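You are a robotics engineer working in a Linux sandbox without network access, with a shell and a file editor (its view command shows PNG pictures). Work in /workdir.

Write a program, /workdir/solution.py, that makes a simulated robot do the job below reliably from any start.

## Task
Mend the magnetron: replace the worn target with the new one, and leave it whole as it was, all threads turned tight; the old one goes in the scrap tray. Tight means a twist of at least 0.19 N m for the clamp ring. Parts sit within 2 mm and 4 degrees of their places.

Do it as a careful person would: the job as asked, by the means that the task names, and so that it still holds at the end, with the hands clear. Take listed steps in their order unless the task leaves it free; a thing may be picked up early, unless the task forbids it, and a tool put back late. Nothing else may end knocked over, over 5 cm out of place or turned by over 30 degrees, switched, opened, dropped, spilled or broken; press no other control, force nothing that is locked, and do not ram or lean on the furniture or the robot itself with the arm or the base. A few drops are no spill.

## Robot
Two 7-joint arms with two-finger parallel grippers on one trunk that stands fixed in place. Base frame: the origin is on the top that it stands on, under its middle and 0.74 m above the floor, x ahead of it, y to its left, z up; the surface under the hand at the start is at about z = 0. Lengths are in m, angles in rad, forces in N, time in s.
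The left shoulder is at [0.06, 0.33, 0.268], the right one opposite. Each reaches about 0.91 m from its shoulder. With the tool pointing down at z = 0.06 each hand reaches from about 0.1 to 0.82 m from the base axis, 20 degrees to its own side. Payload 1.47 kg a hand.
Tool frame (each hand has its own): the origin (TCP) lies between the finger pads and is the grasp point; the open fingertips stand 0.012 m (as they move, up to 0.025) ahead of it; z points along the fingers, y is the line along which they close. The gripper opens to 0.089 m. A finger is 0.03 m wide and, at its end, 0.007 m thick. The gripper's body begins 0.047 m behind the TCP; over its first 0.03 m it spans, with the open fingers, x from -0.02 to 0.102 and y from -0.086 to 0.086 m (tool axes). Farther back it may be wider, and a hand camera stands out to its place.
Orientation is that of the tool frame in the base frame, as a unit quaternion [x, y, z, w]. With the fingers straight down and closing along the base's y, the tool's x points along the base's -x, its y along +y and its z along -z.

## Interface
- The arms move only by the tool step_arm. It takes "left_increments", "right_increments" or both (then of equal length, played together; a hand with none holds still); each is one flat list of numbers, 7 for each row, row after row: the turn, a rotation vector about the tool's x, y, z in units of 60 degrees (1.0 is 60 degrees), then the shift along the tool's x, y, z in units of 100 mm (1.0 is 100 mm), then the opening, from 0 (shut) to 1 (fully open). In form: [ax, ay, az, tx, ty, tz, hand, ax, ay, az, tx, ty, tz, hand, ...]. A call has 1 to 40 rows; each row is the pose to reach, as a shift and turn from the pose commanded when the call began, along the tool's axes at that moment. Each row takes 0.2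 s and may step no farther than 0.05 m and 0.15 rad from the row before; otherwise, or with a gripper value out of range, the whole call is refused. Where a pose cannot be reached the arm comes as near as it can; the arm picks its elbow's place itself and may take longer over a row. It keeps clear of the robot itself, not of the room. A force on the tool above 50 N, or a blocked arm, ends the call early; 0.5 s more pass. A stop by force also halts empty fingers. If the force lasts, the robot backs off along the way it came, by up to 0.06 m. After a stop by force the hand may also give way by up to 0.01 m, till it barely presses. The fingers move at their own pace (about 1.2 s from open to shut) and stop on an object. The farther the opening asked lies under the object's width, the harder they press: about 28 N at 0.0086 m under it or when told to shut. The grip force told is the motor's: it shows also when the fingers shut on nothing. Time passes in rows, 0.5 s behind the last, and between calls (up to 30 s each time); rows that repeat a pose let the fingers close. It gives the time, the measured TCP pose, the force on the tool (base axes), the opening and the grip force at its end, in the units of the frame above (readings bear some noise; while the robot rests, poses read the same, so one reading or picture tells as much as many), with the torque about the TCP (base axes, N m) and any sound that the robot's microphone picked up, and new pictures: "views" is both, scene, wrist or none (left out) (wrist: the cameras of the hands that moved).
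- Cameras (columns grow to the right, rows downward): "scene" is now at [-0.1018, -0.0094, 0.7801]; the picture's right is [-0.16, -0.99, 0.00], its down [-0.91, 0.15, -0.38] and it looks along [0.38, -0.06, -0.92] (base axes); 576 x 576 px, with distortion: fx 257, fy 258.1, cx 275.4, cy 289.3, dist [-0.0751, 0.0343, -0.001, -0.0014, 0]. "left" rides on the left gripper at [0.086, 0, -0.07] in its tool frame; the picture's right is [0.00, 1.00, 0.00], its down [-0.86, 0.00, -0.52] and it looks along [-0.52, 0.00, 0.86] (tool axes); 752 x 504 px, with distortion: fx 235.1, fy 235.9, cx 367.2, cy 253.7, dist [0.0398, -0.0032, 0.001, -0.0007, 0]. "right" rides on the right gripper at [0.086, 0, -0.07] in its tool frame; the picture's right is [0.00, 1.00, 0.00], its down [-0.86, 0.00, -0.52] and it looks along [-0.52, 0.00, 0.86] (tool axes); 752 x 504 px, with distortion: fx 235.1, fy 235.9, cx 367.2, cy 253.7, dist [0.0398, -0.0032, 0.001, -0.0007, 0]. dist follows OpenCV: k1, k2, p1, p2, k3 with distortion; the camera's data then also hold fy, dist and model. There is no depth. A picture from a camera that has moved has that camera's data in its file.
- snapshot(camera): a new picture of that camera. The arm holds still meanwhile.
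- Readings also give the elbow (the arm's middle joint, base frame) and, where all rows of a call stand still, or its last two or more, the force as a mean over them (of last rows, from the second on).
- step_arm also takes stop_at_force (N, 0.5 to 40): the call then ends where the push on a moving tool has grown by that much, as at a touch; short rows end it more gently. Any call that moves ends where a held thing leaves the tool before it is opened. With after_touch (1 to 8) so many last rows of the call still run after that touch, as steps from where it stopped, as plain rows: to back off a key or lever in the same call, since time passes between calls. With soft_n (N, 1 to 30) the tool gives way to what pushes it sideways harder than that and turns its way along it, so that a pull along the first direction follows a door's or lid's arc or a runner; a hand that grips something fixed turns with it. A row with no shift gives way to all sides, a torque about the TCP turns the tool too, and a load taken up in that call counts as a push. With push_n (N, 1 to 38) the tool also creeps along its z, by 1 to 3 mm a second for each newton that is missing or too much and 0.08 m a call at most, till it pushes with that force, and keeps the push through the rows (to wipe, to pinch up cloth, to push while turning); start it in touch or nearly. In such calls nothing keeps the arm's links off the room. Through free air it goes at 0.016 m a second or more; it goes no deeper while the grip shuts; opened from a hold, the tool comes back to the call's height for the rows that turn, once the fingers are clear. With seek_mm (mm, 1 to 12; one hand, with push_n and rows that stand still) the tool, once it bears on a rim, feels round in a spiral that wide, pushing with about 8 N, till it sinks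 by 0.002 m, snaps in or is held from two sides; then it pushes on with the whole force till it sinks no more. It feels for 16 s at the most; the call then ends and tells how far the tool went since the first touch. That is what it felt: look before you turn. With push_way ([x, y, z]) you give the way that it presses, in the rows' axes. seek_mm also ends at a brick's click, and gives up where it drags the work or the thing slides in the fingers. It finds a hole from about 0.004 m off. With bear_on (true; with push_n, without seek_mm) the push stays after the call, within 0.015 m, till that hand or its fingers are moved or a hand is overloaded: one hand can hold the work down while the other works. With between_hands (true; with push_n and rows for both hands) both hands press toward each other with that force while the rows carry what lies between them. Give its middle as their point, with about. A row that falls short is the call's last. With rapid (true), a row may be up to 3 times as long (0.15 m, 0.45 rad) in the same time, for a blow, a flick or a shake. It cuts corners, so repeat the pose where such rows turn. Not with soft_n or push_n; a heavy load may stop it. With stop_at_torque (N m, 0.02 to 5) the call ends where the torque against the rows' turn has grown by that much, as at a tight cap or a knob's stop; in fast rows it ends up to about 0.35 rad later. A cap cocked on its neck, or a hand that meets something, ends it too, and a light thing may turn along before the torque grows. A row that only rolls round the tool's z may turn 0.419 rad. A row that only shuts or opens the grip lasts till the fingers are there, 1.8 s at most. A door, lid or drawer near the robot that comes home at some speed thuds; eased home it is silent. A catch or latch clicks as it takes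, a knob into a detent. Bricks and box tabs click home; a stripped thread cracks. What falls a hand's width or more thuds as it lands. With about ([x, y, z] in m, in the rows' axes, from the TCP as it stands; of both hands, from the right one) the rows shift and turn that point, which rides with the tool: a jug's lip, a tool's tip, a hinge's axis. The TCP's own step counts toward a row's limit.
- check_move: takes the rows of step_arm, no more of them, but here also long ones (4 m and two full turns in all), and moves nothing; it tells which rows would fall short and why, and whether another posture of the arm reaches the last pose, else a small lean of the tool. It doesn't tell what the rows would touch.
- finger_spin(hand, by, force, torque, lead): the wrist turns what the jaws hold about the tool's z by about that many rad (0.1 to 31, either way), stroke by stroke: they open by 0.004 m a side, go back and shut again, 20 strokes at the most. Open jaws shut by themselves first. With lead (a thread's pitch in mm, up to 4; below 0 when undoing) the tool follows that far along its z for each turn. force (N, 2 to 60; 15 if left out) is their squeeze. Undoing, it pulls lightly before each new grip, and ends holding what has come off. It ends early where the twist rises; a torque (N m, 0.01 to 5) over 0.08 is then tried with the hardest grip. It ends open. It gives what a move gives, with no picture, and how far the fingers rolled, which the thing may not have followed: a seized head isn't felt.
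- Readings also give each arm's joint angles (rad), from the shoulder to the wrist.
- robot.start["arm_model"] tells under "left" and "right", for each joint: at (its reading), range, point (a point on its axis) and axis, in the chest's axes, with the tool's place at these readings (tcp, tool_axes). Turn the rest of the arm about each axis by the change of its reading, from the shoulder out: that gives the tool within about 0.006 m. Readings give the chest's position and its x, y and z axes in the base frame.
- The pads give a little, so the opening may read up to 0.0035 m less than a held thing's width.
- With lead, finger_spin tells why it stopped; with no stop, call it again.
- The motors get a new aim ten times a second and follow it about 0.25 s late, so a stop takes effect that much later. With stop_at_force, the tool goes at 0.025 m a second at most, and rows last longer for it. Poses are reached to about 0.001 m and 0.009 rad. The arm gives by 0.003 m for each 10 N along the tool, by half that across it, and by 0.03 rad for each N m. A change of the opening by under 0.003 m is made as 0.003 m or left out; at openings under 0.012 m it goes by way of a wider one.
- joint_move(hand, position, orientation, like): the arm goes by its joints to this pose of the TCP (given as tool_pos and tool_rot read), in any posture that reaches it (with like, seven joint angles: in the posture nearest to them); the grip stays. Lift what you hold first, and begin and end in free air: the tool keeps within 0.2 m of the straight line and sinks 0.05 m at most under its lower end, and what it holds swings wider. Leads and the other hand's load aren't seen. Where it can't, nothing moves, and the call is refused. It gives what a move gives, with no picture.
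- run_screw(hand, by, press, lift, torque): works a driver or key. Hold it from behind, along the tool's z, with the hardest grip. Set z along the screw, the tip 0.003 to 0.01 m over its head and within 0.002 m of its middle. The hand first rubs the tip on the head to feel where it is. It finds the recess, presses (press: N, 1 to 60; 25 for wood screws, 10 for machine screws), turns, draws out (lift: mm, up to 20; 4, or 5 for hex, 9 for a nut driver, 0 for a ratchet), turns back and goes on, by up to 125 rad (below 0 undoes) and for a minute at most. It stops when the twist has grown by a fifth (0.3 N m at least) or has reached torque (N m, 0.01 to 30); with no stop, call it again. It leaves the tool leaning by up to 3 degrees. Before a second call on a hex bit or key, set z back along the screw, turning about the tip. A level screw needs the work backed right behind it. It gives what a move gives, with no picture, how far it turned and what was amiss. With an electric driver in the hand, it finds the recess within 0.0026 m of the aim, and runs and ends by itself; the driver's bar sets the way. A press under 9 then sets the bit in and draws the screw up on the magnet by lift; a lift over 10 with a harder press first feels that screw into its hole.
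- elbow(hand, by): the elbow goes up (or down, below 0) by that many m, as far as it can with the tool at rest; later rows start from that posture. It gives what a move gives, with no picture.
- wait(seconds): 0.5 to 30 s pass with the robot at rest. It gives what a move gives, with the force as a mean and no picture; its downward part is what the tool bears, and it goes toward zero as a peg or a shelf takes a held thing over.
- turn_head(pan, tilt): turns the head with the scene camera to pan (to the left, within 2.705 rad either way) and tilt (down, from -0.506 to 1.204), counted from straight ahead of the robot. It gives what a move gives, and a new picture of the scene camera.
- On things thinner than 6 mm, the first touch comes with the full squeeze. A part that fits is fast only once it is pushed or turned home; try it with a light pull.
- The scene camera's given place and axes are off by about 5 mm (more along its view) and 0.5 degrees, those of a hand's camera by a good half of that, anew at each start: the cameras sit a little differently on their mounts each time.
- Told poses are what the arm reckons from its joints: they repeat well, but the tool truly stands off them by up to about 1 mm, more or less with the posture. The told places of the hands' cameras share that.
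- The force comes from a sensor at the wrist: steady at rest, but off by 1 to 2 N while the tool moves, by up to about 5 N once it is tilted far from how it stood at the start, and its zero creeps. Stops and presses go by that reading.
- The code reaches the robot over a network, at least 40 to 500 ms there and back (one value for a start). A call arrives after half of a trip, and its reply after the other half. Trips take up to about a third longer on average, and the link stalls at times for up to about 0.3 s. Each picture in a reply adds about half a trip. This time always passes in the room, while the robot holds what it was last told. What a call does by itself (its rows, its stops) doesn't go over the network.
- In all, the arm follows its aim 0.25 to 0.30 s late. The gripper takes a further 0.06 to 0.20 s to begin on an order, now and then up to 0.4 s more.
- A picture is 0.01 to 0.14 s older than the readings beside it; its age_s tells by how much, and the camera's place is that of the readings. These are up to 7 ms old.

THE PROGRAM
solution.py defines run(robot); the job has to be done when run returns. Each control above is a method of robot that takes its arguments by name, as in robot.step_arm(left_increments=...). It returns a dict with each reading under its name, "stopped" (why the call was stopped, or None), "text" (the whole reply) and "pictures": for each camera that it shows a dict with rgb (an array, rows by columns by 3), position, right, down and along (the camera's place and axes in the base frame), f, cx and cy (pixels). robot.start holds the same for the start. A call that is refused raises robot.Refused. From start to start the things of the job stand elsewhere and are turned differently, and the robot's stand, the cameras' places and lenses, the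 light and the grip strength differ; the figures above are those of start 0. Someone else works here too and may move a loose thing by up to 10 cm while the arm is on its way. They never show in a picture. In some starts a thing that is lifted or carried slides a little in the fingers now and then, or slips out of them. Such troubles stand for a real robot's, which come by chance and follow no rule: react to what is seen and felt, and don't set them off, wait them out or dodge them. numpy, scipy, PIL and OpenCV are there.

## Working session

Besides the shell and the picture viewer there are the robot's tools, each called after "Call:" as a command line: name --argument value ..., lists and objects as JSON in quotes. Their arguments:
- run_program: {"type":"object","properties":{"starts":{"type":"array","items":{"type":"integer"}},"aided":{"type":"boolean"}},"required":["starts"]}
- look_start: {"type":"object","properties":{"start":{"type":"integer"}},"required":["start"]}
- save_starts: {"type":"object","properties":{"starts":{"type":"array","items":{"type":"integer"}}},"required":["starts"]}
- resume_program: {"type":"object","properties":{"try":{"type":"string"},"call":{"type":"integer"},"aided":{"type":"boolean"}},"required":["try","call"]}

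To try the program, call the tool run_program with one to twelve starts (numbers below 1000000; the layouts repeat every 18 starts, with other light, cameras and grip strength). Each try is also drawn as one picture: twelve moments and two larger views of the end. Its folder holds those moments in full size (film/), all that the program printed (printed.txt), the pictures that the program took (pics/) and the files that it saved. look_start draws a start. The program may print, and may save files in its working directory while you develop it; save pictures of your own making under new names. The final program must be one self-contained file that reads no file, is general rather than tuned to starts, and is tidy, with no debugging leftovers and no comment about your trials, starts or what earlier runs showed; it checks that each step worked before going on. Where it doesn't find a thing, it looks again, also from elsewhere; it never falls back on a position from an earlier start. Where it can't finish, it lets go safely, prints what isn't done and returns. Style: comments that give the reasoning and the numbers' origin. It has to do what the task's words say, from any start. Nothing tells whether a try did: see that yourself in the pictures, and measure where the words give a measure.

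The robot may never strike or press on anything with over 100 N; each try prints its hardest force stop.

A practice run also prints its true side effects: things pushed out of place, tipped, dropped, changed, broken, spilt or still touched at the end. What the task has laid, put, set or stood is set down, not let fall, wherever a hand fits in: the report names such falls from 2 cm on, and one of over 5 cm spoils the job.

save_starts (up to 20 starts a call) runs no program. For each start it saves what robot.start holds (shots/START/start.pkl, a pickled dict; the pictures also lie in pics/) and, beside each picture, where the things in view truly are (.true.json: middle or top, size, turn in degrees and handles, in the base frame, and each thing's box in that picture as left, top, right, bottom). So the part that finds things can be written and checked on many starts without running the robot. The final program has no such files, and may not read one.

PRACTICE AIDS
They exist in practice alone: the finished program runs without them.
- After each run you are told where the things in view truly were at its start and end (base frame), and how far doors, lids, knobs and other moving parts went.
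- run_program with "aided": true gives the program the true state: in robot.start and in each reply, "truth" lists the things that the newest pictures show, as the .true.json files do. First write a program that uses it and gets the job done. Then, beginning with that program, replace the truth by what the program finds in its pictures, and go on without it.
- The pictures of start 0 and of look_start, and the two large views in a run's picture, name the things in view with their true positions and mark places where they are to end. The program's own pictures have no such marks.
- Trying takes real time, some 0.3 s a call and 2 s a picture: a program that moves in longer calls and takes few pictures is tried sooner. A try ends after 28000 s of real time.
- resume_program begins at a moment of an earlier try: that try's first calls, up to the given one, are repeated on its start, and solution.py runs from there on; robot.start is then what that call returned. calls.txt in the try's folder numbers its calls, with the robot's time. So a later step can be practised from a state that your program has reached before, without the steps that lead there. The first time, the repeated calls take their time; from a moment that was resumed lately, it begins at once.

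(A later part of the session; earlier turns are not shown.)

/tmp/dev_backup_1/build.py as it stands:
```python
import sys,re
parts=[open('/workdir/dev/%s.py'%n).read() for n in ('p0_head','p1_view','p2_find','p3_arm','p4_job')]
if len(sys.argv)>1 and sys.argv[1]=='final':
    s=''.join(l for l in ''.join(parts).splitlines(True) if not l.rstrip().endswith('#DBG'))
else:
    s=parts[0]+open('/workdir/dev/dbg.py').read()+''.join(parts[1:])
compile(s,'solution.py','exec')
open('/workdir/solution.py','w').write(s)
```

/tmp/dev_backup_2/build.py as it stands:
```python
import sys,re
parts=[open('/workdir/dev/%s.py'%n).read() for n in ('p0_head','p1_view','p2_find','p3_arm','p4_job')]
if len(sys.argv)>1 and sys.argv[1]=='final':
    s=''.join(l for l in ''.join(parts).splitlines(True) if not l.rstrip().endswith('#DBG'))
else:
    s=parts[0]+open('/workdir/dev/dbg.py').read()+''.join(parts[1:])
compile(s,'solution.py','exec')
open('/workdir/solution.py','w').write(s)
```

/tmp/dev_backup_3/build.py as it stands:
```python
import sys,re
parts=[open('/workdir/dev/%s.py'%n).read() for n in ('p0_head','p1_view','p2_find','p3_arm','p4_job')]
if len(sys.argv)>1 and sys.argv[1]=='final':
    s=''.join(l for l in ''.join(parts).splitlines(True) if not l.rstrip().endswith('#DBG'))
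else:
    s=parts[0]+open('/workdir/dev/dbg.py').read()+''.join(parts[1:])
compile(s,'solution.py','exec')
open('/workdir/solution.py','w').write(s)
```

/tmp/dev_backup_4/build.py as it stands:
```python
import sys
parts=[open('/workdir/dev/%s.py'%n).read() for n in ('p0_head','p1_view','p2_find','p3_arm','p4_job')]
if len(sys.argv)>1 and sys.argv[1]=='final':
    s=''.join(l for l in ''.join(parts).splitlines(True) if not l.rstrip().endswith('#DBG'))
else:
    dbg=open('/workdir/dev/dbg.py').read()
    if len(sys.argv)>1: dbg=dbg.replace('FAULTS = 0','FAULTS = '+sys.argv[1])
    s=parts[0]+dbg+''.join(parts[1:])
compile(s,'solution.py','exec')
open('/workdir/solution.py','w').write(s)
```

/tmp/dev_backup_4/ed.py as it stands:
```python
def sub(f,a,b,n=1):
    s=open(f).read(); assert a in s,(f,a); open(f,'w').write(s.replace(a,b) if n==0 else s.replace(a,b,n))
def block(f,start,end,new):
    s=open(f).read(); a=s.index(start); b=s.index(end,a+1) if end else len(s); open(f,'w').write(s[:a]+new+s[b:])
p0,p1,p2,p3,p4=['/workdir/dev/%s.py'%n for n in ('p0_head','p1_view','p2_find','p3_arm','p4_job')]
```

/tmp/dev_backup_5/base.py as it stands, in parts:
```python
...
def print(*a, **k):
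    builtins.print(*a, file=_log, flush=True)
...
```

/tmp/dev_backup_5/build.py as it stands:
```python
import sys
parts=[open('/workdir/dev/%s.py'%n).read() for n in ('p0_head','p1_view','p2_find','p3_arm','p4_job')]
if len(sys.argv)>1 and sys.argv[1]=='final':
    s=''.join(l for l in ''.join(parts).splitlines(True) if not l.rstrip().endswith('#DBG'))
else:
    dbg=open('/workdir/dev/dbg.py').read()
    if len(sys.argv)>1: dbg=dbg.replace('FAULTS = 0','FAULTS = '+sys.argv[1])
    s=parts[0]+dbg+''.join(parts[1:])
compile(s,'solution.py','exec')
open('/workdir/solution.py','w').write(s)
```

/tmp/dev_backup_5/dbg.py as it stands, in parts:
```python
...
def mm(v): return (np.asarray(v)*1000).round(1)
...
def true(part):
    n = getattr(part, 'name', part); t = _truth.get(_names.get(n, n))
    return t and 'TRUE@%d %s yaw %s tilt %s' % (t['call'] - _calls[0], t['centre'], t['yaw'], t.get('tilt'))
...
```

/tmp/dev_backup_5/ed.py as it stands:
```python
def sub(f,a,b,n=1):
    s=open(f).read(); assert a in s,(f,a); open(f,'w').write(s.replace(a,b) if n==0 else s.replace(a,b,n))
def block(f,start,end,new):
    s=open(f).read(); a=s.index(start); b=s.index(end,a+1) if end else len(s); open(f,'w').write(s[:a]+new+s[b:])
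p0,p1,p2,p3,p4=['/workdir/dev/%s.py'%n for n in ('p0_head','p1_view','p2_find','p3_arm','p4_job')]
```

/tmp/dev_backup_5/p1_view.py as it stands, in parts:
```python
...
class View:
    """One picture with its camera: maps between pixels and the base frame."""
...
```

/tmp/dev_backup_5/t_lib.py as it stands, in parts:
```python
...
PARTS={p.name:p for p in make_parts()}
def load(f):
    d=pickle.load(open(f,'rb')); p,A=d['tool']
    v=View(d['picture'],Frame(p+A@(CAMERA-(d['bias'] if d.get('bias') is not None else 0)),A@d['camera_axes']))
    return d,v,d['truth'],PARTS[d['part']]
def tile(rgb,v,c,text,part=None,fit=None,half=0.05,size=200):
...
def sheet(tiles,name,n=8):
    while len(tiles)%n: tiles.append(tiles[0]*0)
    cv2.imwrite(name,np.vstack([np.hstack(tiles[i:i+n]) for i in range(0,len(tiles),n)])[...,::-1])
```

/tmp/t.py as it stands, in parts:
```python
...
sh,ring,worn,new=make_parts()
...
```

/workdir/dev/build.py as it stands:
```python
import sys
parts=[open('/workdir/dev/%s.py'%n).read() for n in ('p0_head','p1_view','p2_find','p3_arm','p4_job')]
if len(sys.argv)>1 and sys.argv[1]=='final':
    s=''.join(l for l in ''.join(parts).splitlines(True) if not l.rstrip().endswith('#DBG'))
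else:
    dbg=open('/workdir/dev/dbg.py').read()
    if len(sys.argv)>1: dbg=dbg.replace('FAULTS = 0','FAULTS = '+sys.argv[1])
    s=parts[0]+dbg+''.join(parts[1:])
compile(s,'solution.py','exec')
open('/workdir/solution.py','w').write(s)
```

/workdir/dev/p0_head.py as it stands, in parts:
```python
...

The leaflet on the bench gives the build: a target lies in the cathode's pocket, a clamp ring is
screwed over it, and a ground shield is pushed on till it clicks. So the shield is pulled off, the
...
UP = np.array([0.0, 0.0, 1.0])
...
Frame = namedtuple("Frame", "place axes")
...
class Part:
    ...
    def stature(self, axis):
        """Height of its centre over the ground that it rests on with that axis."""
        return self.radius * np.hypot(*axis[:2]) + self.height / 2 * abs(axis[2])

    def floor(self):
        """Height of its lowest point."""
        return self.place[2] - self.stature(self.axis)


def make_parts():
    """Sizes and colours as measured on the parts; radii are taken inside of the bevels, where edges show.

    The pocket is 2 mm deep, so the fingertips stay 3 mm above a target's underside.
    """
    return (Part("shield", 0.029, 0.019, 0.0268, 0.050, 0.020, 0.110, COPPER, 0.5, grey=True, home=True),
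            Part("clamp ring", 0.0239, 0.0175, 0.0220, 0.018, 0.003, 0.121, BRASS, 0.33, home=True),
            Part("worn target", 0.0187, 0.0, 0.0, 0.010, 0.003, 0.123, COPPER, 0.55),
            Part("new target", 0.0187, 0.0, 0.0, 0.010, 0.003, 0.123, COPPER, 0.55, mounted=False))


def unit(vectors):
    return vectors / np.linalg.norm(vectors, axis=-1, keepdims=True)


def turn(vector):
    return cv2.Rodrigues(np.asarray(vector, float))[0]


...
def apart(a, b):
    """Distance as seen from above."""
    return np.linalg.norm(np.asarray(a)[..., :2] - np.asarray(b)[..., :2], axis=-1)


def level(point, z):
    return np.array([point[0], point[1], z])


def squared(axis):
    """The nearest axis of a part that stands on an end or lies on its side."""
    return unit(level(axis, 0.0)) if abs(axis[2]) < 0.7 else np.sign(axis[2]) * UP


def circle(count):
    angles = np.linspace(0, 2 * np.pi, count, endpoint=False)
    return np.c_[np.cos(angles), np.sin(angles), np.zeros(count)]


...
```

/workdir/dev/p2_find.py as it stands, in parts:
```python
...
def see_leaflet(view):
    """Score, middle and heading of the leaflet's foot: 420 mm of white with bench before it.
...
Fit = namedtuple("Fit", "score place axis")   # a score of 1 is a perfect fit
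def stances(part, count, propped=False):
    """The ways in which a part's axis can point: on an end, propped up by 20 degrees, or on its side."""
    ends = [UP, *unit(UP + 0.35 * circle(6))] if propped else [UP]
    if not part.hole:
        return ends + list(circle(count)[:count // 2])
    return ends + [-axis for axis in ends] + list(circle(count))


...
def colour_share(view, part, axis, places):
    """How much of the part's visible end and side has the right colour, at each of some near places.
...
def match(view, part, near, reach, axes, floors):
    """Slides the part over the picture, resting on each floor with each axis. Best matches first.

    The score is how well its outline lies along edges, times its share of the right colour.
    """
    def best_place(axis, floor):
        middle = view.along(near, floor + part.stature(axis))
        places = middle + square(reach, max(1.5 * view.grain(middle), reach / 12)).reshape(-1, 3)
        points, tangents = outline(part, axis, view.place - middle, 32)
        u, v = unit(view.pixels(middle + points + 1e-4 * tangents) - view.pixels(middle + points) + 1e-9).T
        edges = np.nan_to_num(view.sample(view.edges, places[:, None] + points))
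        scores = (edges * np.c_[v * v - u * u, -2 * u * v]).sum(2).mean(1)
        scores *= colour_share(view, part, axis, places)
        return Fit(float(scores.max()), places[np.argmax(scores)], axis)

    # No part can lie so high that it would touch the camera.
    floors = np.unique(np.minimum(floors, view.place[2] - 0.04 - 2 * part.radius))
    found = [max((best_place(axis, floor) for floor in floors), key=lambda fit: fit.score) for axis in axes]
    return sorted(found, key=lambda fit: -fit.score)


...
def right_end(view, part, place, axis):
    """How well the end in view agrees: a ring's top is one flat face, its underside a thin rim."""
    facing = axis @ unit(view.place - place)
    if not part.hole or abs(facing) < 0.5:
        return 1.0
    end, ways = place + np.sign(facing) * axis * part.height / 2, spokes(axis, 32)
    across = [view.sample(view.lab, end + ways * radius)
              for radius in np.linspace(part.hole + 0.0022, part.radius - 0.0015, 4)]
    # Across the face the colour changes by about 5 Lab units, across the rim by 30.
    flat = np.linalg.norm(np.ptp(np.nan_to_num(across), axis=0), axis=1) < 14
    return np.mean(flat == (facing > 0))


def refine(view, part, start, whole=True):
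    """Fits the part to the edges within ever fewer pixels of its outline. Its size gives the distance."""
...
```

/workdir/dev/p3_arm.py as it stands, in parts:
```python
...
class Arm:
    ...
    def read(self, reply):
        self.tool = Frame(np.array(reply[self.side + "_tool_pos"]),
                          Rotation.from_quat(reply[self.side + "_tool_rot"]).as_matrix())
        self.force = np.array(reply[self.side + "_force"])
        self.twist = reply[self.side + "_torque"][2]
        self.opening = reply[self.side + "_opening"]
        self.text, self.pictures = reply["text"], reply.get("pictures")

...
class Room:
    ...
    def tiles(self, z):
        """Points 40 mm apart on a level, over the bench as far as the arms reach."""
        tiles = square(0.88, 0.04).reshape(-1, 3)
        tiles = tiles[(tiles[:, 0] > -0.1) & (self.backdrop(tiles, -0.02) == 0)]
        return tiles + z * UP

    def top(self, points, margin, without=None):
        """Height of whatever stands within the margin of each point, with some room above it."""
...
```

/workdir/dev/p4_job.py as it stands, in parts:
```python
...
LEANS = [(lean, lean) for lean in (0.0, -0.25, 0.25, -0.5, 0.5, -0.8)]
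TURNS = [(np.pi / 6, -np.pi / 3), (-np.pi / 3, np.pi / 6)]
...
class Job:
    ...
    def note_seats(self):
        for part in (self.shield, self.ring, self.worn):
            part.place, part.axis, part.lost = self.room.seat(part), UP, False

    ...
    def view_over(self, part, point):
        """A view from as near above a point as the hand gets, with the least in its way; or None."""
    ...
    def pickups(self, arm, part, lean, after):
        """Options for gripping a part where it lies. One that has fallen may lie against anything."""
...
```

View /tmp/a.png

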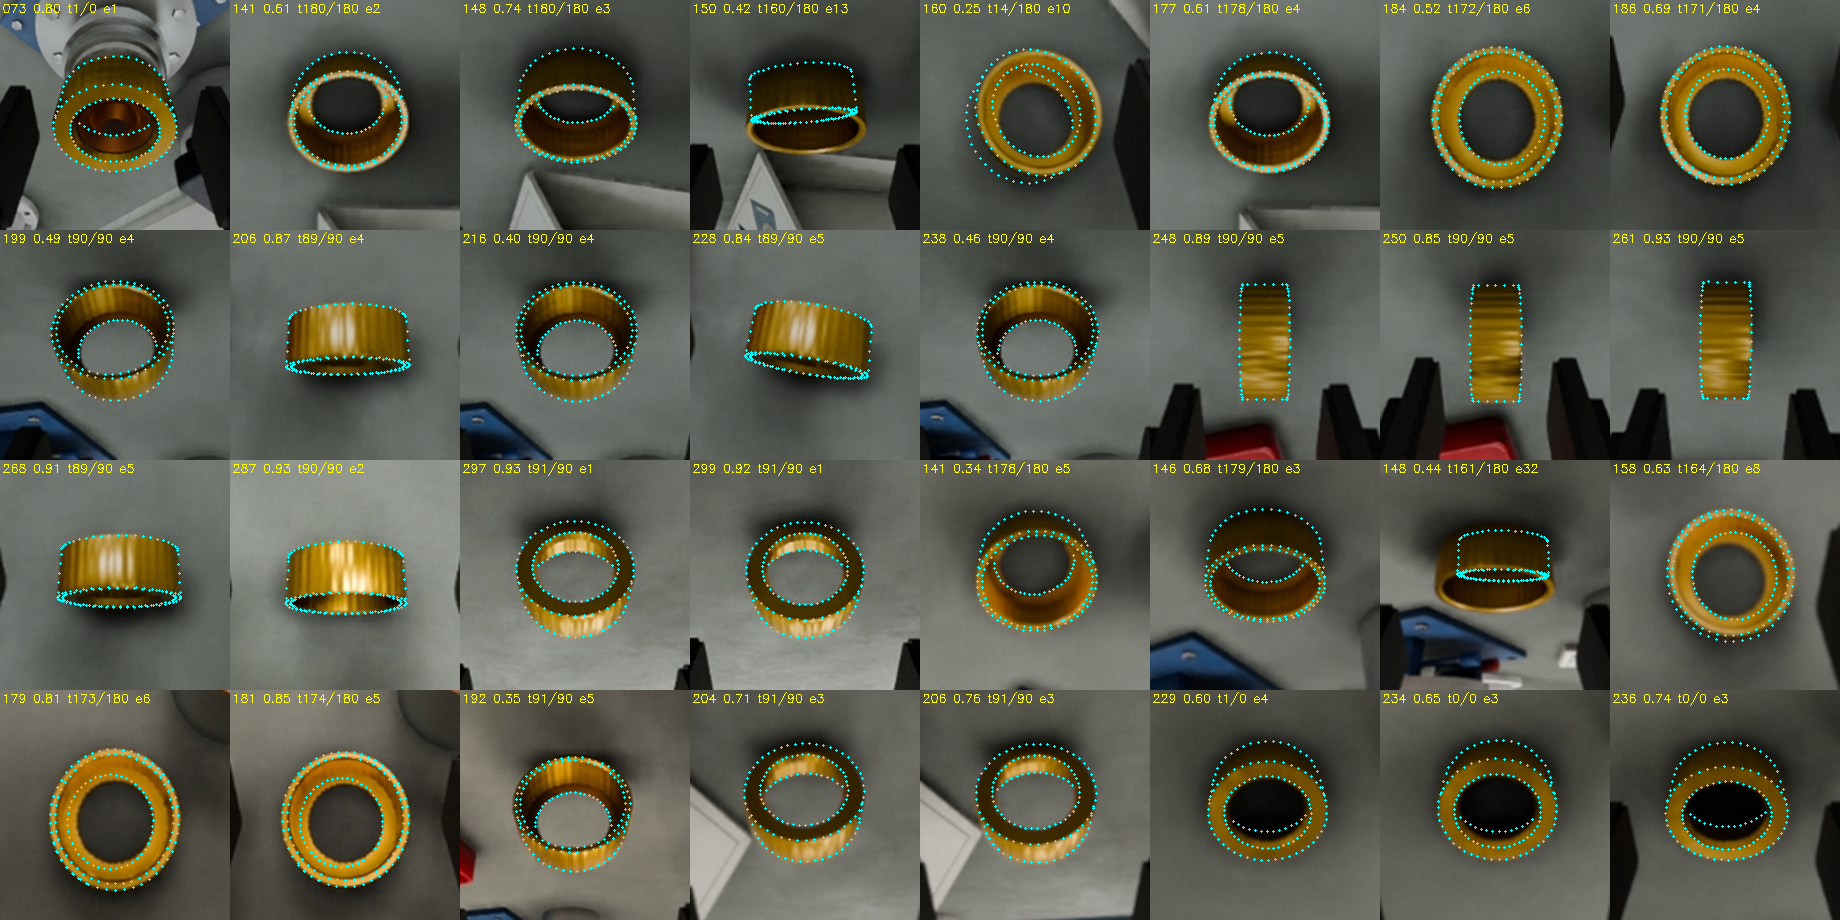

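```bash
cd /workdir; cat > /tmp/t5.py <<'E'
exec(open('/workdir/dev/t_lib.py').read())
for f in ['runs/023_start28/dump_%03d.pkl'%k for k in (141,148,150,160,177,184,199,216,238)]+['runs/023_start18/dump_%03d.pkl'%k for k in (141,146,148,158,192)]:
    d,v,t,part=load(f)
    part=replace(part,place=d['place'],axis=d['axis'])
    ms=match(v,part,part.place,0.02,[part.axis]+stances(part,24,propped=True),[part.floor(),0,0.012])
    print(f[-20:],'exp err',mm(part.place-t['centre']),np.round(part.axis,2))
    print('    top',[(round(m.score,2),round(np.degrees(np.arccos(m.axis[2]))),round(refine(v,part,m).score,2)) for m in ms[:6]])
    r=refine(v,part,Fit(0,part.place,part.axis)); print('    from expected %.2f'%r.score,mm(r.place-t['centre']),'end %.2f colour %.2f'%(right_end(v,part,r.place,r.axis),colour_share(v,part,r.axis,r.place[None])[0]))
    m=match(v,part,part.place,0.02,[squared(part.axis)],[0.0])[0]; r=refine(v,part,m);  print('    from square %.2f %.2f'%(m.score,r.score),mm(m.place-t['centre']),mm(r.place-t['centre']),'end %.2f colour %.2f'%(right_end(v,part,r.place,r.axis),colour_share(v,part,r.axis,r.place[None])[0]))
E
python3 /tmp/t5.py
```

```text
start28/dump_141.pkl exp err [-6.9 10.1  0. ] [-0. -0. -1.]
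    top [(0.88, 180, 0.61), (0.88, 180, 0.61), (0.73, 161, 0.42), (0.7, 19, 0.13), (0.7, 161, 0.37), (0.69, 161, 0.43)]
    from expected 0.05 [-6.2  5.4 -8.5] end 0.41 colour 0.29
    from square 0.88 0.61 [-0.3  1.7  0. ] [ 0.6  1.9 -0.5] end 0.94 colour 1.00
start28/dump_148.pkl exp err [0.9 1.7 0. ] [ 0.03 -0.   -1.  ]
    top [(0.87, 180, 0.73), (0.86, 178, 0.74), (0.51, 0, 0.13), (0.41, 161, 0.42), (0.4, 161, 0.32), (0.39, 19, 0.14)]
    from expected 0.72 [-0.7  3.1  0.9] end 0.94 colour 1.00
    from square 0.87 0.71 [-0.7  3.3  0. ] [-0.7  3.2  0.9] end 0.94 colour 1.00
start28/dump_150.pkl exp err [-0.2  1.3 -0.7] [-0. -0. -1.]
    top [(0.44, 180, 0.28), (0.44, 180, 0.27), (0.39, 19, 0.43), (0.39, 161, 0.42), (0.36, 19, 0.13), (0.35, 19, 0.2)]
    from expected 0.65 [-0.6  2.9  0.8] end 1.00 colour 1.00
    from square 0.44 0.27 [ 23.5 -41.1 -22. ] [ 22.8 -40.4 -21.6] end 1.00 colour 0.90
start28/dump_160.pkl exp err [-8.  26.1  6.5] [-0.13  0.29 -0.95]
    top [(0.55, 19, 0.25), (0.53, 19, 0.16), (0.52, 0, 0.19), (0.51, 19, 0.24), (0.45, 19, 0.25), (0.45, 19, 0.19)]
    from expected 0.00 [ -3.1  20.2 -14.2] end 0.16 colour 0.11
    from square 0.36 0.07 [2.9 5.6 0. ] [1.2 5.8 3.1] end 0.31 colour 0.55
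start28/dump_177.pkl exp err [-6.9 10.1  0. ] [-0. -0. -1.]
    top [(0.89, 180, 0.61), (0.89, 180, 0.61), (0.75, 161, 0.45), (0.75, 161, 0.4), (0.73, 19, 0.12), (0.7, 161, 0.4)]
    from expected 0.04 [-5.7  6.  -7.5] end 0.41 colour 0.26
    from square 0.89 0.61 [-0.3  1.7  0. ] [0.8 3.  2.6] end 0.94 colour 1.00
start28/dump_184.pkl exp err [ 0.8  1.3 -0.1] [ 0.03  0.01 -1.  ]
    top [(0.94, 178, 0.45), (0.94, 180, 0.5), (0.9, 161, 0.53), (0.89, 161, 0.4), (0.89, 161, 0.39), (0.88, 161, 0.52)]
    from expected 0.47 [0.1 0.7 5. ] end 0.62 colour 1.00
    from square 0.94 0.50 [ 0.8 -0.4  0. ] [ 0.1 -0.8  5.5] end 0.69 colour 1.00
start28/dump_199.pkl exp err [18.  -2.2 -1.3] [-0.26 -0.97  0.  ]
    top [(0.87, 90, 0.49), (0.87, 90, 0.42), (0.63, 90, 0.29), (0.57, 90, 0.25), (0.45, 90, 0.2), (0.45, 161, 0.2)]
    from expected 0.01 [15.8 -5.3 -3.9] end 0.16 colour 0.28
    from square 0.87 0.39 [-0.2  3.1 -1.1] [-0.2  2.2 -1.8] end 0.59 colour 1.00
start28/dump_216.pkl exp err [ 0.8  1.7 -1.2] [0.26 0.97 0.01]
    top [(0.89, 90, 0.4), (0.65, 90, 0.31), (0.62, 90, 0.35), (0.51, 180, 0.24), (0.49, 161, 0.2), (0.44, 0, 0.12)]
    from expected 0.12 [ 1.1  3.4 -0.9] end 0.38 colour 0.59
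    from square 0.39 0.20 [-0.8 -1.5 -1.1] [-1.6 -0.4 -2.3] end 0.69 colour 0.55
start28/dump_238.pkl exp err [ 1.   1.5 -1.2] [0.26 0.97 0.01]
    top [(0.89, 90, 0.46), (0.65, 90, 0.3), (0.64, 90, 0.39), (0.53, 180, 0.24), (0.5, 161, 0.17), (0.45, 0, 0.08)]
    from expected 0.13 [ 1.   2.9 -1.1] end 0.38 colour 0.63
    from square 0.39 0.16 [-2.3 -6.7 -1.1] [-2.3 -5.6  1. ] end 0.62 colour 0.67
start18/dump_141.pkl exp err [-1.1 10.5  0. ] [-0. -0. -1.]
    top [(0.87, 180, 0.34), (0.87, 180, 0.34), (0.77, 19, 0.14), (0.76, 19, 0.01), (0.75, 161, 0.33), (0.74, 161, 0.37)]
    from expected 0.07 [-4.6  7.4 -7.8] end 0.38 colour 0.63
    from square 0.87 0.34 [0.5 0.5 0. ] [2.6 2.3 3.2] end 0.66 colour 1.00
start18/dump_146.pkl exp err [ 1.1  1.3 -0.4] [ 0.01  0.02 -1.  ]
    top [(0.87, 180, 0.66), (0.87, 179, 0.68), (0.59, 0, 0.0), (0.43, 161, 0.45), (0.41, 19, 0.11), (0.38, 19, 0.11)]
    from expected 0.67 [ 0.7  2.6 -0. ] end 1.00 colour 1.00
    from square 0.86 0.67 [ 1.3  3.3 -0. ] [ 0.7  2.5 -0.1] end 1.00 colour 1.00
start18/dump_148.pkl exp err [ 0.1  1.6 -0.9] [-0. -0. -1.]
    top [(0.46, 180, 0.37), (0.46, 180, 0.35), (0.45, 161, 0.44), (0.42, 19, 0.37), (0.4, 19, 0.22), (0.38, 19, 0.3)]
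    from expected 0.55 [1.  3.  0.2] end 1.00 colour 1.00
    from square 0.46 0.35 [-33.4 -36.2 -23.1] [-32.3 -33.  -21.1] end 1.00 colour 0.98
start18/dump_158.pkl exp err [15.  21.4  6.5] [ 0.18  0.27 -0.95]
    top [(0.89, 180, 0.35), (0.86, 161, 0.51), (0.85, 0, 0.47), (0.85, 161, 0.63), (0.82, 161, 0.31), (0.82, 161, 0.55)]
    from expected 0.00 [13.  18.3 -4.8] end 0.06 colour 0.10
    from square 0.89 0.48 [-1.7  0.5  0. ] [-0.3  1.9  8. ] end 0.72 colour 0.98
start18/dump_192.pkl exp err [ 0.5  1.1 -1.5] [-0.26 -0.97  0.  ]
    top [(0.85, 90, 0.35), (0.85, 90, 0.34), (0.62, 90, 0.22), (0.61, 90, 0.31), (0.55, 180, 0.23), (0.53, 161, 0.31)]
    from expected 0.09 [ 0.5  0.4 -1.5] end 0.34 colour 0.61
    from square 0.85 0.35 [-2.7 -5.  -1.1] [-2.3 -4.   0.5] end 0.47 colour 0.99
```

```bash
cd /workdir; cat > /tmp/e.py <<'E'
exec(open('/workdir/dev/ed.py').read())
sub(p2,'''    # No part can lie so high that it would touch the camera.
    floors = np.unique(np.minimum(floors, view.place[2] - 0.04 - 2 * part.radius))
''','''    # No part lies level with the camera.
    floors = np.unique(np.minimum(floors, view.place[2] - 0.025 - part.radius))
''')
sub(p2,'np.linspace(part.hole + 0.0022, part.radius - 0.0015, 4)','np.linspace(part.hole + 0.0025, part.radius - 0.0009, 4)')
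E
python3 /tmp/e.py; python3 dev/build.py; cat > /tmp/t6.py <<'E'
exec(open('/workdir/dev/t_lib.py').read())
D=[]
for f in glob.glob('runs/02[1-3]*/dump_*.pkl'):
    d=pickle.load(open(f,'rb'))
    if d['part']=='clamp ring' and d['tag']=='astray' and d['truth'] and d['truth'].get('tilt') in (90,180):
        d,v,t,part=load(f)
        if np.linalg.norm(d['place']-t['centre'])<0.025:
            m=match(v,part,np.array(t['centre']),0.008,[-UP] if t['tilt']==180 else list(circle(24)),[0.0])[0]
            if m.score>0.6 and m.axis@unit(v.place-m.place)<-0.3: D.append((v,m,t))
print(len(D))
for kw in [dict(radius=r,bore=b) for r in (0.0239,0.0245) for b in (0.021,0.0215,0.022,0.0225,0.023)]:
    part=replace(PARTS['clamp ring'],**kw)
    R=[refine(v,part,m) for v,m,t in D]
    s=np.array([r.score for r in R]); print(kw,s.mean().round(2),np.sort(s)[:6].round(2),'end',np.mean([right_end(v,part,r.place,r.axis) for (v,m,t),r in zip(D,R)]).round(2),'dz',np.mean([r.place[2]-t['centre'][2] for (v,m,t),r in zip(D,R)]).round(4))
E
python3 /tmp/t6.py
```

```text
41
{'radius': 0.0239, 'bore': 0.021} 0.57 [0.23 0.26 0.26 0.39 0.42 0.43] end 0.9 dz 0.0015
{'radius': 0.0239, 'bore': 0.0215} 0.57 [0.23 0.24 0.24 0.24 0.25 0.26] end 0.86 dz 0.0014
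{'radius': 0.0239, 'bore': 0.022} 0.57 [0.2  0.23 0.23 0.24 0.24 0.46] end 0.88 dz 0.0012
{'radius': 0.0239, 'bore': 0.0225} 0.53 [0.16 0.17 0.2  0.22 0.22 0.24] end 0.84 dz 0.0007
{'radius': 0.0239, 'bore': 0.023} 0.47 [0.21 0.22 0.22 0.22 0.22 0.22] end 0.73 dz 0.001
{'radius': 0.0245, 'bore': 0.021} 0.53 [0.27 0.27 0.28 0.28 0.29 0.29] end 0.83 dz -0.0015
{'radius': 0.0245, 'bore': 0.0215} 0.53 [0.27 0.27 0.27 0.28 0.28 0.28] end 0.81 dz -0.0014
{'radius': 0.0245, 'bore': 0.022} 0.54 [0.25 0.26 0.26 0.27 0.27 0.28] end 0.8 dz -0.0013
{'radius': 0.0245, 'bore': 0.0225} 0.56 [0.23 0.26 0.26 0.28 0.29 0.29] end 0.83 dz -0.0016
{'radius': 0.0245, 'bore': 0.023} 0.54 [0.23 0.23 0.24 0.25 0.27 0.27] end 0.87 dz -0.0018
```

```bash
cd /workdir; cat > /tmp/t6.py <<'E'
exec(open('/workdir/dev/t_lib.py').read())
D=[]
for f in glob.glob('runs/02[1-3]*/dump_*.pkl'):
    d=pickle.load(open(f,'rb'))
    if d['part']=='clamp ring' and d['tag']=='astray' and d['truth'] and d['truth'].get('tilt') in (90,180):
        d,v,t,part=load(f)
        if np.linalg.norm(d['place']-t['centre'])<0.025:
            m=match(v,part,np.array(t['centre']),0.008,[-UP] if t['tilt']==180 else list(circle(24)),[0.0])[0]
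            if m.score>0.6 and m.axis@unit(v.place-m.place)<-0.3:
                r=refine(v,part,m); D.append((r.score,f,d,v,m,r,t))
D.sort(key=lambda x:x[0]); tiles=[]
for s,f,d,v,m,r,t in D[:18]:
    part=PARTS['clamp ring']
    tiles.append(tile(d['picture']['rgb'],v,t['centre'],'%s m%.2f r%.2f end%.2f'%(f[5:16]+f[-8:-4],m.score,r.score,right_end(v,part,r.place,r.axis)),part,r,size=300,half=0.035))
sheet(tiles,'/tmp/a.png',6)
E
python3 /tmp/t6.py
```

```text
(no output)
```

View /tmp/a.png

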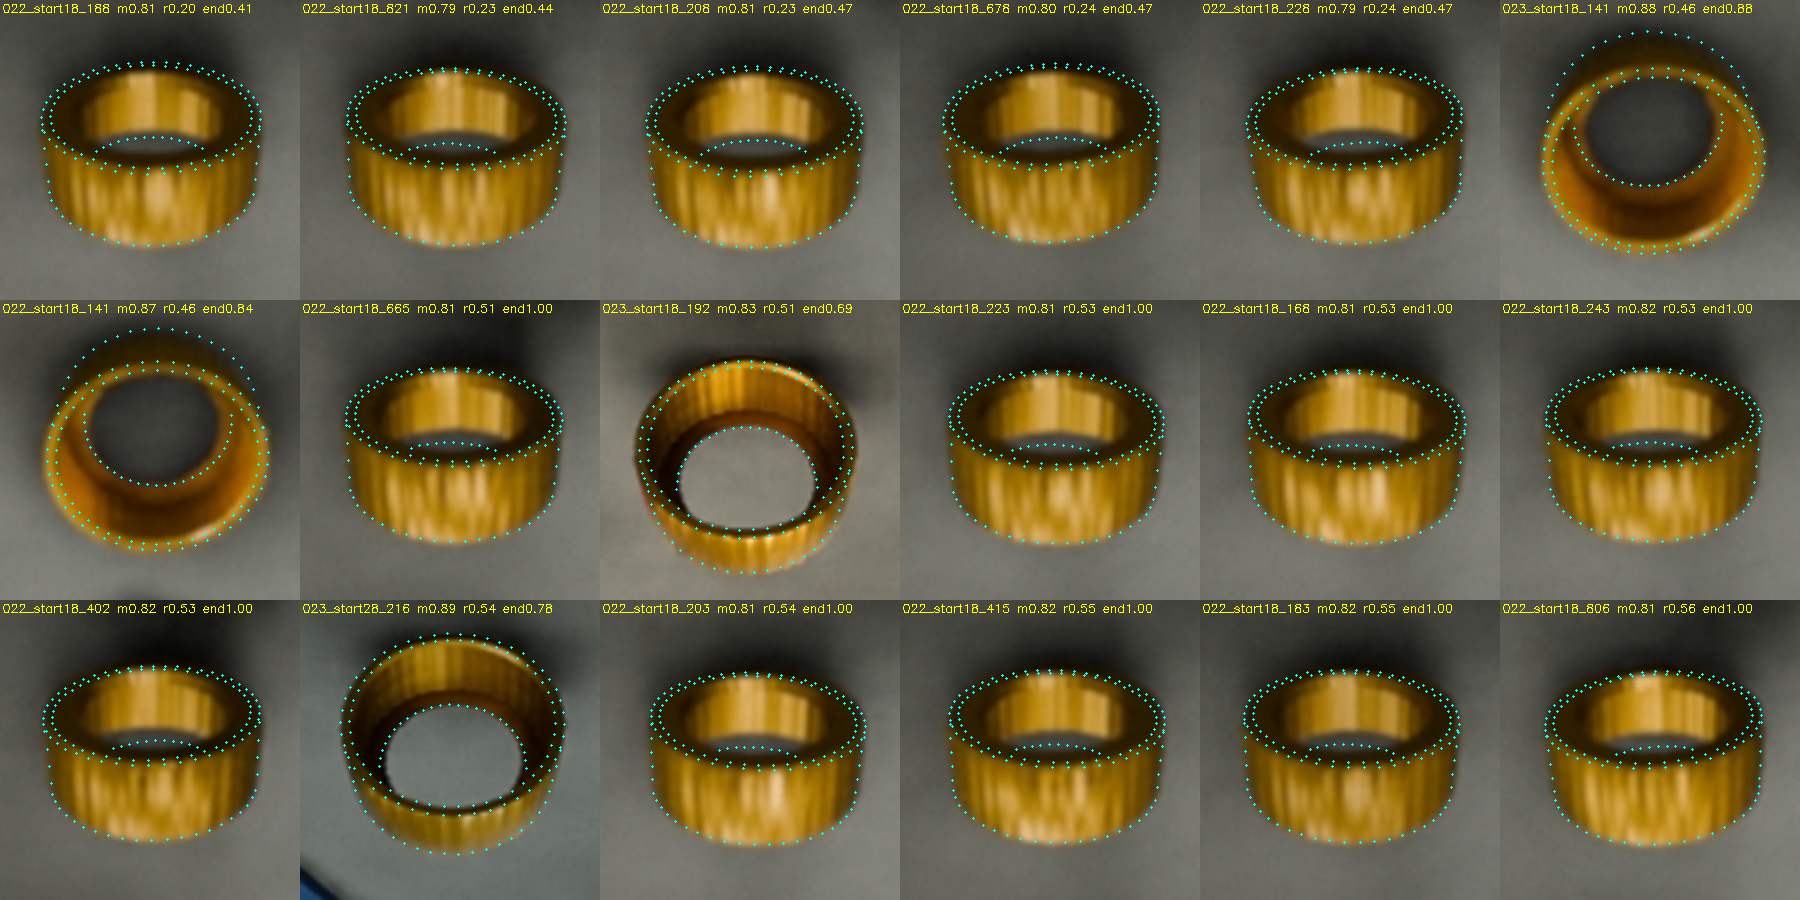

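```bash
cd /workdir; sed -i 's/0.0239, 0.0175, 0.0220/0.0239, 0.0175, 0.0218/' dev/p0_head.py; python3 dev/build.py; python3 -c "
import json;print(json.load(open('shots/3/pics/000_scene.true.json')))" | cut -c1-1500; cat > dev/t_cover.py <<'E'
exec(open('/workdir/dev/t_lib.py').read())
from multiprocessing import Pool
def log(*a): pass
class R:
    Refused=ValueError
def mk(k):
    r=R(); r.start=pickle.load(open('shots/%d/start.pkl'%k,'rb')); job=Job(r)
    T={}
    for f in glob.glob('shots/%d/pics/*.true.json'%k):
        j=json.load(open(f))
        for t in (j if isinstance(j,list) else j['things']): T[t['name']]=t
    return job,T
k=int(sys.argv[1]); job,T=mk(k); room=job.room
v=View(job.robot.start['pictures']['scene']); s,foot,angle=see_leaflet(v); room.leaflet=Frame(foot,turn(angle*UP))
room.cathode=level(T['ground shield']['centre'],0); job.note_seats(); room.tray=Frame(room.cathode+[0.04,0.24,0.004],np.eye(3))
room.rest=np.array(T['new target']['centre']); job.new.place,job.new.axis=room.rest,UP
job.main=max(job.arms,key=lambda arm:apart(arm.base,room.cathode)); job.arm=job.main
class Got(Exception): pass
def route(before,goal,*a): raise Got(goal)
job.route=route; job.use=lambda arm:None
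for a in job.arms: a.spread=lambda o:None
xs=np.arange(0.56,-0.01,-0.03); ys=np.arange(0.6,-0.41,-0.03)
def cell(a):
    name,axis,x,y=a; part=getattr(job,name); keep=part.place,part.axis
    p=np.array([x,y,0.]); part.axis=np.array(axis,float); part.astray=True; part.place=p+part.stature(part.axis)*UP
    try:
        if room.top(p[None],part.radius-0.005,part.name)[0]>0.02: return '#'
        try: job.view_over(part,part.place); view=False
        except Got: view=True
        n=any(job.pickups(arm,part,*pair) for pair in LEANS+TURNS*int(axis[2]<1) for arm in job.arms)
        return '.' if view and n else 'v' if n else 'P' if view else 'X'
    finally: part.place,part.axis=keep; part.astray=False
for name,axis in (('shield',(0,0,-1)),('ring',(0,0,1)),('ring',(0,1,0)),('worn',(0,0,1))):
    with Pool(2) as P: out=P.map(cell,[(name,axis,x,y) for x in xs for y in ys])
    print(name,axis)
    for x,row in zip(xs,np.reshape(out,(len(xs),-1))): print('%.2f'%x,' '.join(row))
E
time python3 dev/t_cover.py 3
```

```text
{'time_s': 0.0, 'things': [{'name': 'new target', 'centre': [0.21, 0.013, 0.023], 'size': [0.038, 0.038, 0.01], 'yaw': -79.0, 'tilt': 0, 'foot_top_z': [0.018, 0.028], 'box': [333, 316, 346, 330]}, {'name': 'clamp ring', 'centre': [0.15, 0.2, 0.121], 'size': [0.049, 0.049, 0.018], 'yaw': -90.0, 'tilt': 0, 'foot_top_z': [0.112, 0.13], 'box': [270, 285, 283, 297]}, {'name': 'ground shield', 'centre': [0.15, 0.2, 0.11], 'size': [0.058, 0.058, 0.05], 'yaw': -90.0, 'tilt': 0, 'foot_top_z': [0.085, 0.135], 'box': [266, 281, 287, 308]}, {'name': 'worn target', 'centre': [0.15, 0.2, 0.123], 'size': [0.038, 0.038, 0.01], 'yaw': -90.0, 'tilt': 0, 'foot_top_z': [0.118, 0.128], 'box': [271, 287, 282, 297]}, {'name': 'scrap', 'top': [0.19, 0.44, 0.004], 'size': [0.124, 0.094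], 'yaw': -90.0}, {'name': 'leaflet', 'centre': [0.443, 0.252, 0.133], 'size': [0.42, 0.193, 0.265], 'yaw': -97.0, 'tilt': 0, 'foot_top_z': [0.0, 0.265], 'box': [248, 137, 394, 290]}, {'name': 'target rest', 'centre': [0.207, 0.012, 0.009], 'size': [0.08, 0.074, 0.018], 'yaw': -79.0, 'tilt': 0, 'foot_top_z': [0.0, 0.018], 'box': [322, 310, 354, 342]}, {'name': 'scrap tray', 'centre': [0.19, 0.44, 0.011], 'size': [0.13, 0.1, 0.022], 'yaw': -90.0, 'tilt': 0, 'foot_top_z': [0.0, 0.022]}]}
shield (0, 0, -1)
0.56 # # # # # # # # # # # # # # # # # # # # # # # # # # # # # # # # # #
0.53 . . . P # # # # # # # # # # # # # # # # X . . . . . . . . . . . . .
0.50 . . . . # # # # # # # # # # # # # # # # . . . . . . . . . . . . . .
0.47 . . . . # # # # # # # # # # # # # # # # . . . . . . . . . . . . . .
0.44 . . . . # # # # # # # # # # # # # # # # . . . . . . . . . . . . . .
0.41 . . . . # # # # # # # # # # # # # # # # . . . . . . . . . . . . . .
0.38 . . . . # # # # # # # # # # # # # # # . . . . . . . . . . . . . . .
0.35 . . . . . . . . . # # # # # # # # # # . . . . . . . . . . . . . . .
0.32 . . . . . . . . . . . . . . . . . # # . . . . . . . . . . . . . . .
0.29 . . . . . . . . . . . . . . . . . . . . . . . . . . . . . . . . . .
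0.26 . . . # # # # # # . . . . . . . . . . . . . . . . . . . . . . . . .
0.23 . . . # # # # # # . . . # # # # . . . # # . . . . . . . . . . . . .
0.20 . . . # # . . # # . . # # # # # # . . # # . . . . . . . . . . . . .
0.17 . . . # # . . # # . . # # # # # # . . . # . . . . . . . . . . . . .
0.14 . . . # # # # # # . . # # # # # # . . . . . . . . . . . . . . . . .
0.11 . . . . . . . . . . . # # # # # # . . . . . . . . . . . . . . . . .
0.08 . . . . . . . . . . . # # # # # . . . . . . . . . . . . . . . . . .
0.05 . . . . . . . . . . . . . . . . . . . . . . . . . . . . . . . . . .
0.02 . . . . . . . . . . . . . . . . . . . . . . . . . . . . . . . . . .
-0.01 . . . . . . . . . . . . . . . . . . . . . . . . . . . . . . . . . .
ring (0, 0, 1)
0.56 # # # # # # # # # # # # # # # # # # # # # # # # # # # # # # # # # #
0.53 . . . P P # # # # # # # # # # # # # # # X . . . . . . . . . . . . .
0.50 . . . . # # # # # # # # # # # # # # # # . . . . . . . . . . . . . .
0.47 . . . . # # # # # # # # # # # # # # # # . . . . . . . . . . . . . .
0.44 . . . . # # # # # # # # # # # # # # # # . . . . . . . . . . . . . .
0.41 . . . . # # # # # # # # # # # # # # # . . . . . . . . . . . . . . .
0.38 . . . . # # # # # # # # # # # # # # # . . . . . . . . . . . . . . .
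0.35 . . . . . . . . . . . # # # # # # # # . . . . . . . . . . . . . . .
0.32 . . . . . . . . . . . . . . . . . . # . . . . . . . . . . . . . . .
0.29 . . . . . . . . . . . . . . . . . . . . . . . . . . . . . . . . . .
0.26 . . . . . . . . . . . . . . . . . . . . . . . . . . . . . . . . . .
0.23 . . . # # # # # # . . . # # # . . . . # # . . . . . . . . . . . . .
0.20 . . . # . . . # # . . # # # # # . . . # # . . . . . . . . . . . . .
0.17 . . . # . . . # # . . # # # # # # . . . . . . . . . . . . . . . . .
0.14 . . . # # # # # # . . # # # # # # . . . . . . . . . . . . . . . . .
0.11 . . . . . . . . . . . # # # # # # . . . . . . . . . . . . . . . . .
0.08 . . . . . . . . . . . . # # # # . . . . . . . . . . . . . . . . . .
0.05 . . . . . . . . . . . . . . . . . . . . . . . . . . . . . . . . . .
0.02 . . . . . . . . . . . . . . . . . . . . . . . . . . . . . . . . . .
-0.01 . . . . . . . . . . . . . . . . . . . . . . . . . . . . . . . . . .
ring (0, 1, 0)
0.56 # # # # # # # # # # # # # # # # # # # # # # # # # # # # # # # # # #
0.53 . . . P P # # # # # # # # # # # # # # # X . . . . . . . . . . . . .
0.50 . . . P # # # # # # # # # # # # # # # # P . . . . . . . . . . . . .
0.47 . . . . # # # # # # # # # # # # # # # # . . . . . . . . . . . . . .
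0.44 . . . . # # # # # # # # # # # # # # # # . . . . . . . . . . . . . .
0.41 . . . . # # # # # # # # # # # # # # # . . . . . . . . . . . . . . .
0.38 . . . . # # # # # # # # # # # # # # # . . . . . . . . . . . . . . .
0.35 . . . . . . . . . . . # # # # # # # # . . . . . . . . . . . . . . .
0.32 . . . . . . . . . . . . . . . . . . # . . . . . . . . . . . . . . .
0.29 . . . . . . . . . . . . . . . . . . . . . . . . . . . . . . . . . .
0.26 . . . . . . . . . . . . . . . . . . . . . . . . . . . . . . . . . .
0.23 . . . # # # # # # . . . # # # . . . . # # . . . . . . . . . . . . .
0.20 . . . # . . . # # . . # # # # # . . . # # . . . . . . . . . . . . .
0.17 . . . # . . . # # . . # # # # # # . . . . . . . . . . . . . . . . .
0.14 . . . # # # # # # . . # # # # # # . . . . . . . . . . . . . . . . .
0.11 . . . . . . . . . . . # # # # # # . . . . . . . . . . . . . . . . .
0.08 . . . . . . . . . . . . # # # # . . . . . . . . . . . . . . . . . .
0.05 . . . . . . . . . . . . . . . . . . . . . . . . . . . . . . . . . .
0.02 . . . . . . . . . . . . . . . . . . . . . . . . . . . . . . . . . .
-0.01 . . . . . . . . . . . . . . . . . . . . . . . . . . . . . . . . . .
worn (0, 0, 1)
0.56 # # # # # # # # # # # # # # # # # # # # # # # # # # # # # # # # # #
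0.53 . . . P P # # # # # # # # # # # # # # # X . . . . . . . . . . . . .
0.50 . . . . P # # # # # # # # # # # # # # # . . . . . . . . . . . . . .
0.47 . . . . # # # # # # # # # # # # # # # # . . . . . . . . . . . . . .
0.44 . . . . # # # # # # # # # # # # # # # P . . . . . . . . . . . . . .
0.41 . . . . # # # # # # # # # # # # # # # . . . . . . . . . . . . . . .
0.38 . . . . . # # # # # # # # # # # # # # . . . . . . . . . . . . . . .
0.35 . . . . . . . . . . . . # # # # # # # . . . . . . . . . . . . . . .
0.32 . . . . . . . . . . . . . . . . . . . . . . . . . . . . . . . . . .
0.29 . . . . . . . . . . . . . . . . . . . . . . . . . . . . . . . . . .
0.26 . . . . . . . . . . . . . . . . . . . . . . . . . . . . . . . . . .
0.23 . . . # # # # # . . . . . # # . . . . # # . . . . . . . . . . . . .
0.20 . . . # . . . # . . . # # # # # . . . # # . . . . . . . . . . . . .
0.17 . . . # P . . # . . . # # # # # # . . . . . . . . . . . . . . . . .
0.14 . . . # # # # # . . . # # # # # # . . . . . . . . . . . . . . . . .
0.11 . . . . . . . . . . . # # # # # . . . . . . . . . . . . . . . . . .
0.08 . . . . . . . . . . . . # # # # . . . . . . . . . . . . . . . . . .
0.05 . . . . . . . . . . . . . . . . . . . . . . . . . . . . . . . . . .
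0.02 . . . . . . . . . . . . . . . . . . . . . . . . . . . . . . . . . .
-0.01 . . . . . . . . . . . . . . . . . . . . . . . . . . . . . . . . . .
real	0m32.256s
user	0m57.255s
sys	0m0.222s
```

```bash
cd /workdir; python3 dev/build.py 2
```

```text
(no output)
```

Call:
run_program --starts '[21,28,31,32,34,38]' --aided true

```text
start 21: the program ran to its end; ended at 895 s after 439 calls; force stops 0; side effects: none; picture: runs/024_start21/film.png
truly, at the start (base frame, m): new target middle [0.21, 0.013, 0.023], turned -79.0 degrees; clamp ring middle [0.15, 0.2, 0.121], turned -90.0 degrees; ground shield middle [0.15, 0.2, 0.11], turned -90.0 degrees; worn target middle [0.15, 0.2, 0.123], turned -90.0 degrees; scrap top [0.19, 0.44, 0.004], turned -90.0 degrees; leaflet middle [0.443, 0.252, 0.133], turned -97.0 degrees; scrap tray middle [0.19, 0.44, 0.011], turned -90.0 degrees; vacuum fitting middle [0.552, 0.644, 0.02], turned -93.0 degrees; swab tub middle [0.548, 0.738, 0.069], turned -93.0 degrees; target rest middle [0.207, 0.012, 0.009], turned -79.0 degrees
truly, at the end (base frame, m): new target middle [0.15, 0.2, 0.123], turned -166.0 degrees; clamp ring middle [0.15, 0.2, 0.121], turned -62.0 degrees; ground shield middle [0.15, 0.2, 0.11], turned -102.0 degrees; worn target middle [0.199, 0.461, 0.009], turned -42.0 degrees; scrap top [0.19, 0.44, 0.004], turned -90.0 degrees

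start 28: the program ran to its end; ended at 1300 s after 560 calls; force stops 0; side effects: none; picture: runs/024_start28/film.png
truly, at the start (base frame, m): new target middle [0.097, -0.215, 0.023], turned -122.0 degrees; clamp ring middle [0.15, 0.0, 0.121], turned -90.0 degrees; ground shield middle [0.15, 0.0, 0.11], turned -90.0 degrees; worn target middle [0.15, 0.0, 0.123], turned -90.0 degrees; scrap top [0.19, 0.24, 0.004], turned -90.0 degrees; leaflet middle [0.492, -0.118, 0.133], turned -91.0 degrees; scrap tray middle [0.19, 0.24, 0.011], turned -90.0 degrees
truly, at the end (base frame, m): new target middle [0.15, 0.0, 0.123], turned 163.0 degrees; clamp ring middle [0.15, 0.0, 0.121], turned -101.0 degrees; ground shield middle [0.15, 0.0, 0.11], turned -84.0 degrees; worn target middle [0.194, 0.252, 0.009], turned 172.0 degrees; scrap top [0.19, 0.24, 0.004], turned -90.0 degrees; leaflet middle [0.492, -0.118, 0.133], turned -91.0 degrees

start 31: the program ran to its end; ended at 3283 s after 1641 calls; force stops 0; side effects: none; picture: runs/024_start31/film.png
truly, at the start (base frame, m): new target middle [0.16, 0.031, 0.023], turned -62.0 degrees; clamp ring middle [0.15, 0.2, 0.121], turned -90.0 degrees; ground shield middle [0.15, 0.2, 0.11], turned -90.0 degrees; worn target middle [0.15, 0.2, 0.123], turned -90.0 degrees; scrap top [0.19, 0.44, 0.004], turned -90.0 degrees; leaflet middle [0.463, 0.3, 0.133], turned -95.0 degrees; target rest middle [0.158, 0.03, 0.009], turned -62.0 degrees; scrap tray middle [0.19, 0.44, 0.011], turned -90.0 degrees
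truly, at the end (base frame, m): new target middle [0.15, 0.2, 0.123], turned -153.0 degrees; clamp ring middle [0.15, 0.2, 0.121], turned 101.0 degrees; ground shield middle [0.15, 0.2, 0.11], turned -150.0 degrees; worn target middle [0.203, 0.456, 0.009], turned -30.0 degrees; scrap top [0.19, 0.44, 0.004], turned -90.0 degrees

start 32: the program ran to its end; ended at 954 s after 503 calls; force stops 0; side effects: none; picture: runs/024_start32/film.png
truly, at the start (base frame, m): new target middle [0.158, -0.039, 0.023], turned -62.0 degrees; clamp ring middle [0.15, 0.2, 0.121], turned -90.0 degrees; ground shield middle [0.15, 0.2, 0.11], turned -90.0 degrees; worn target middle [0.15, 0.2, 0.123], turned -90.0 degrees; scrap top [0.19, 0.44, 0.004], turned -90.0 degrees; leaflet middle [0.466, 0.252, 0.133], turned -100.0 degrees; scrap tray middle [0.19, 0.44, 0.011], turned -90.0 degrees
truly, at the end (base frame, m): new target middle [0.15, 0.2, 0.123], turned -152.0 degrees; clamp ring middle [0.15, 0.2, 0.121], turned -26.0 degrees; ground shield middle [0.15, 0.2, 0.11], turned -77.0 degrees; worn target middle [0.198, 0.466, 0.009], turned 2.0 degrees; scrap top [0.19, 0.443, 0.004], turned -90.0 degrees

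start 34: the program ran to its end; ended at 894 s after 486 calls; force stops 0; side effects: none; picture: runs/024_start34/film.png
truly, at the start (base frame, m): new target middle [0.242, -0.345, 0.023], turned -112.0 degrees; clamp ring middle [0.15, -0.1, 0.121], turned -90.0 degrees; ground shield middle [0.15, -0.1, 0.11], turned -90.0 degrees; worn target middle [0.15, -0.1, 0.123], turned -90.0 degrees; scrap top [0.19, 0.14, 0.004], turned -90.0 degrees; leaflet middle [0.487, -0.231, 0.133], turned -94.0 degrees; target rest middle [0.239, -0.344, 0.009], turned -112.0 degrees
truly, at the end (base frame, m): new target middle [0.15, -0.1, 0.123], turned -22.0 degrees; clamp ring middle [0.15, -0.1, 0.121], turned -34.0 degrees; ground shield middle [0.15, -0.1, 0.11], turned -179.0 degrees; worn target middle [0.193, 0.147, 0.009], turned -165.0 degrees; scrap top [0.19, 0.14, 0.004], turned -90.0 degrees; swab tub middle [0.548, 0.438, 0.069], turned -93.0 degrees

start 38: the program ran to its end; ended at 884 s after 468 calls; force stops 0; side effects: none; picture: runs/024_start38/film.png
truly, at the start (base frame, m): new target middle [0.219, -0.363, 0.023], turned -56.0 degrees; clamp ring middle [0.15, -0.2, 0.121], turned -90.0 degrees; ground shield middle [0.15, -0.2, 0.11], turned -90.0 degrees; worn target middle [0.15, -0.2, 0.123], turned -90.0 degrees; scrap top [0.19, 0.04, 0.004], turned -90.0 degrees; scrap tray middle [0.19, 0.04, 0.011], turned -90.0 degrees; leaflet middle [0.476, -0.313, 0.133], turned -98.0 degrees
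truly, at the end (base frame, m): new target middle [0.15, -0.2, 0.123], turned -71.0 degrees; clamp ring middle [0.15, -0.2, 0.121], turned 66.0 degrees; ground shield middle [0.15, -0.2, 0.11], turned -91.0 degrees; worn target middle [0.19, 0.048, 0.009], turned -45.0 degrees; scrap top [0.19, 0.04, 0.004], turned -90.0 degrees; swab tub middle [0.548, 0.338, 0.069], turned -93.0 degrees
```

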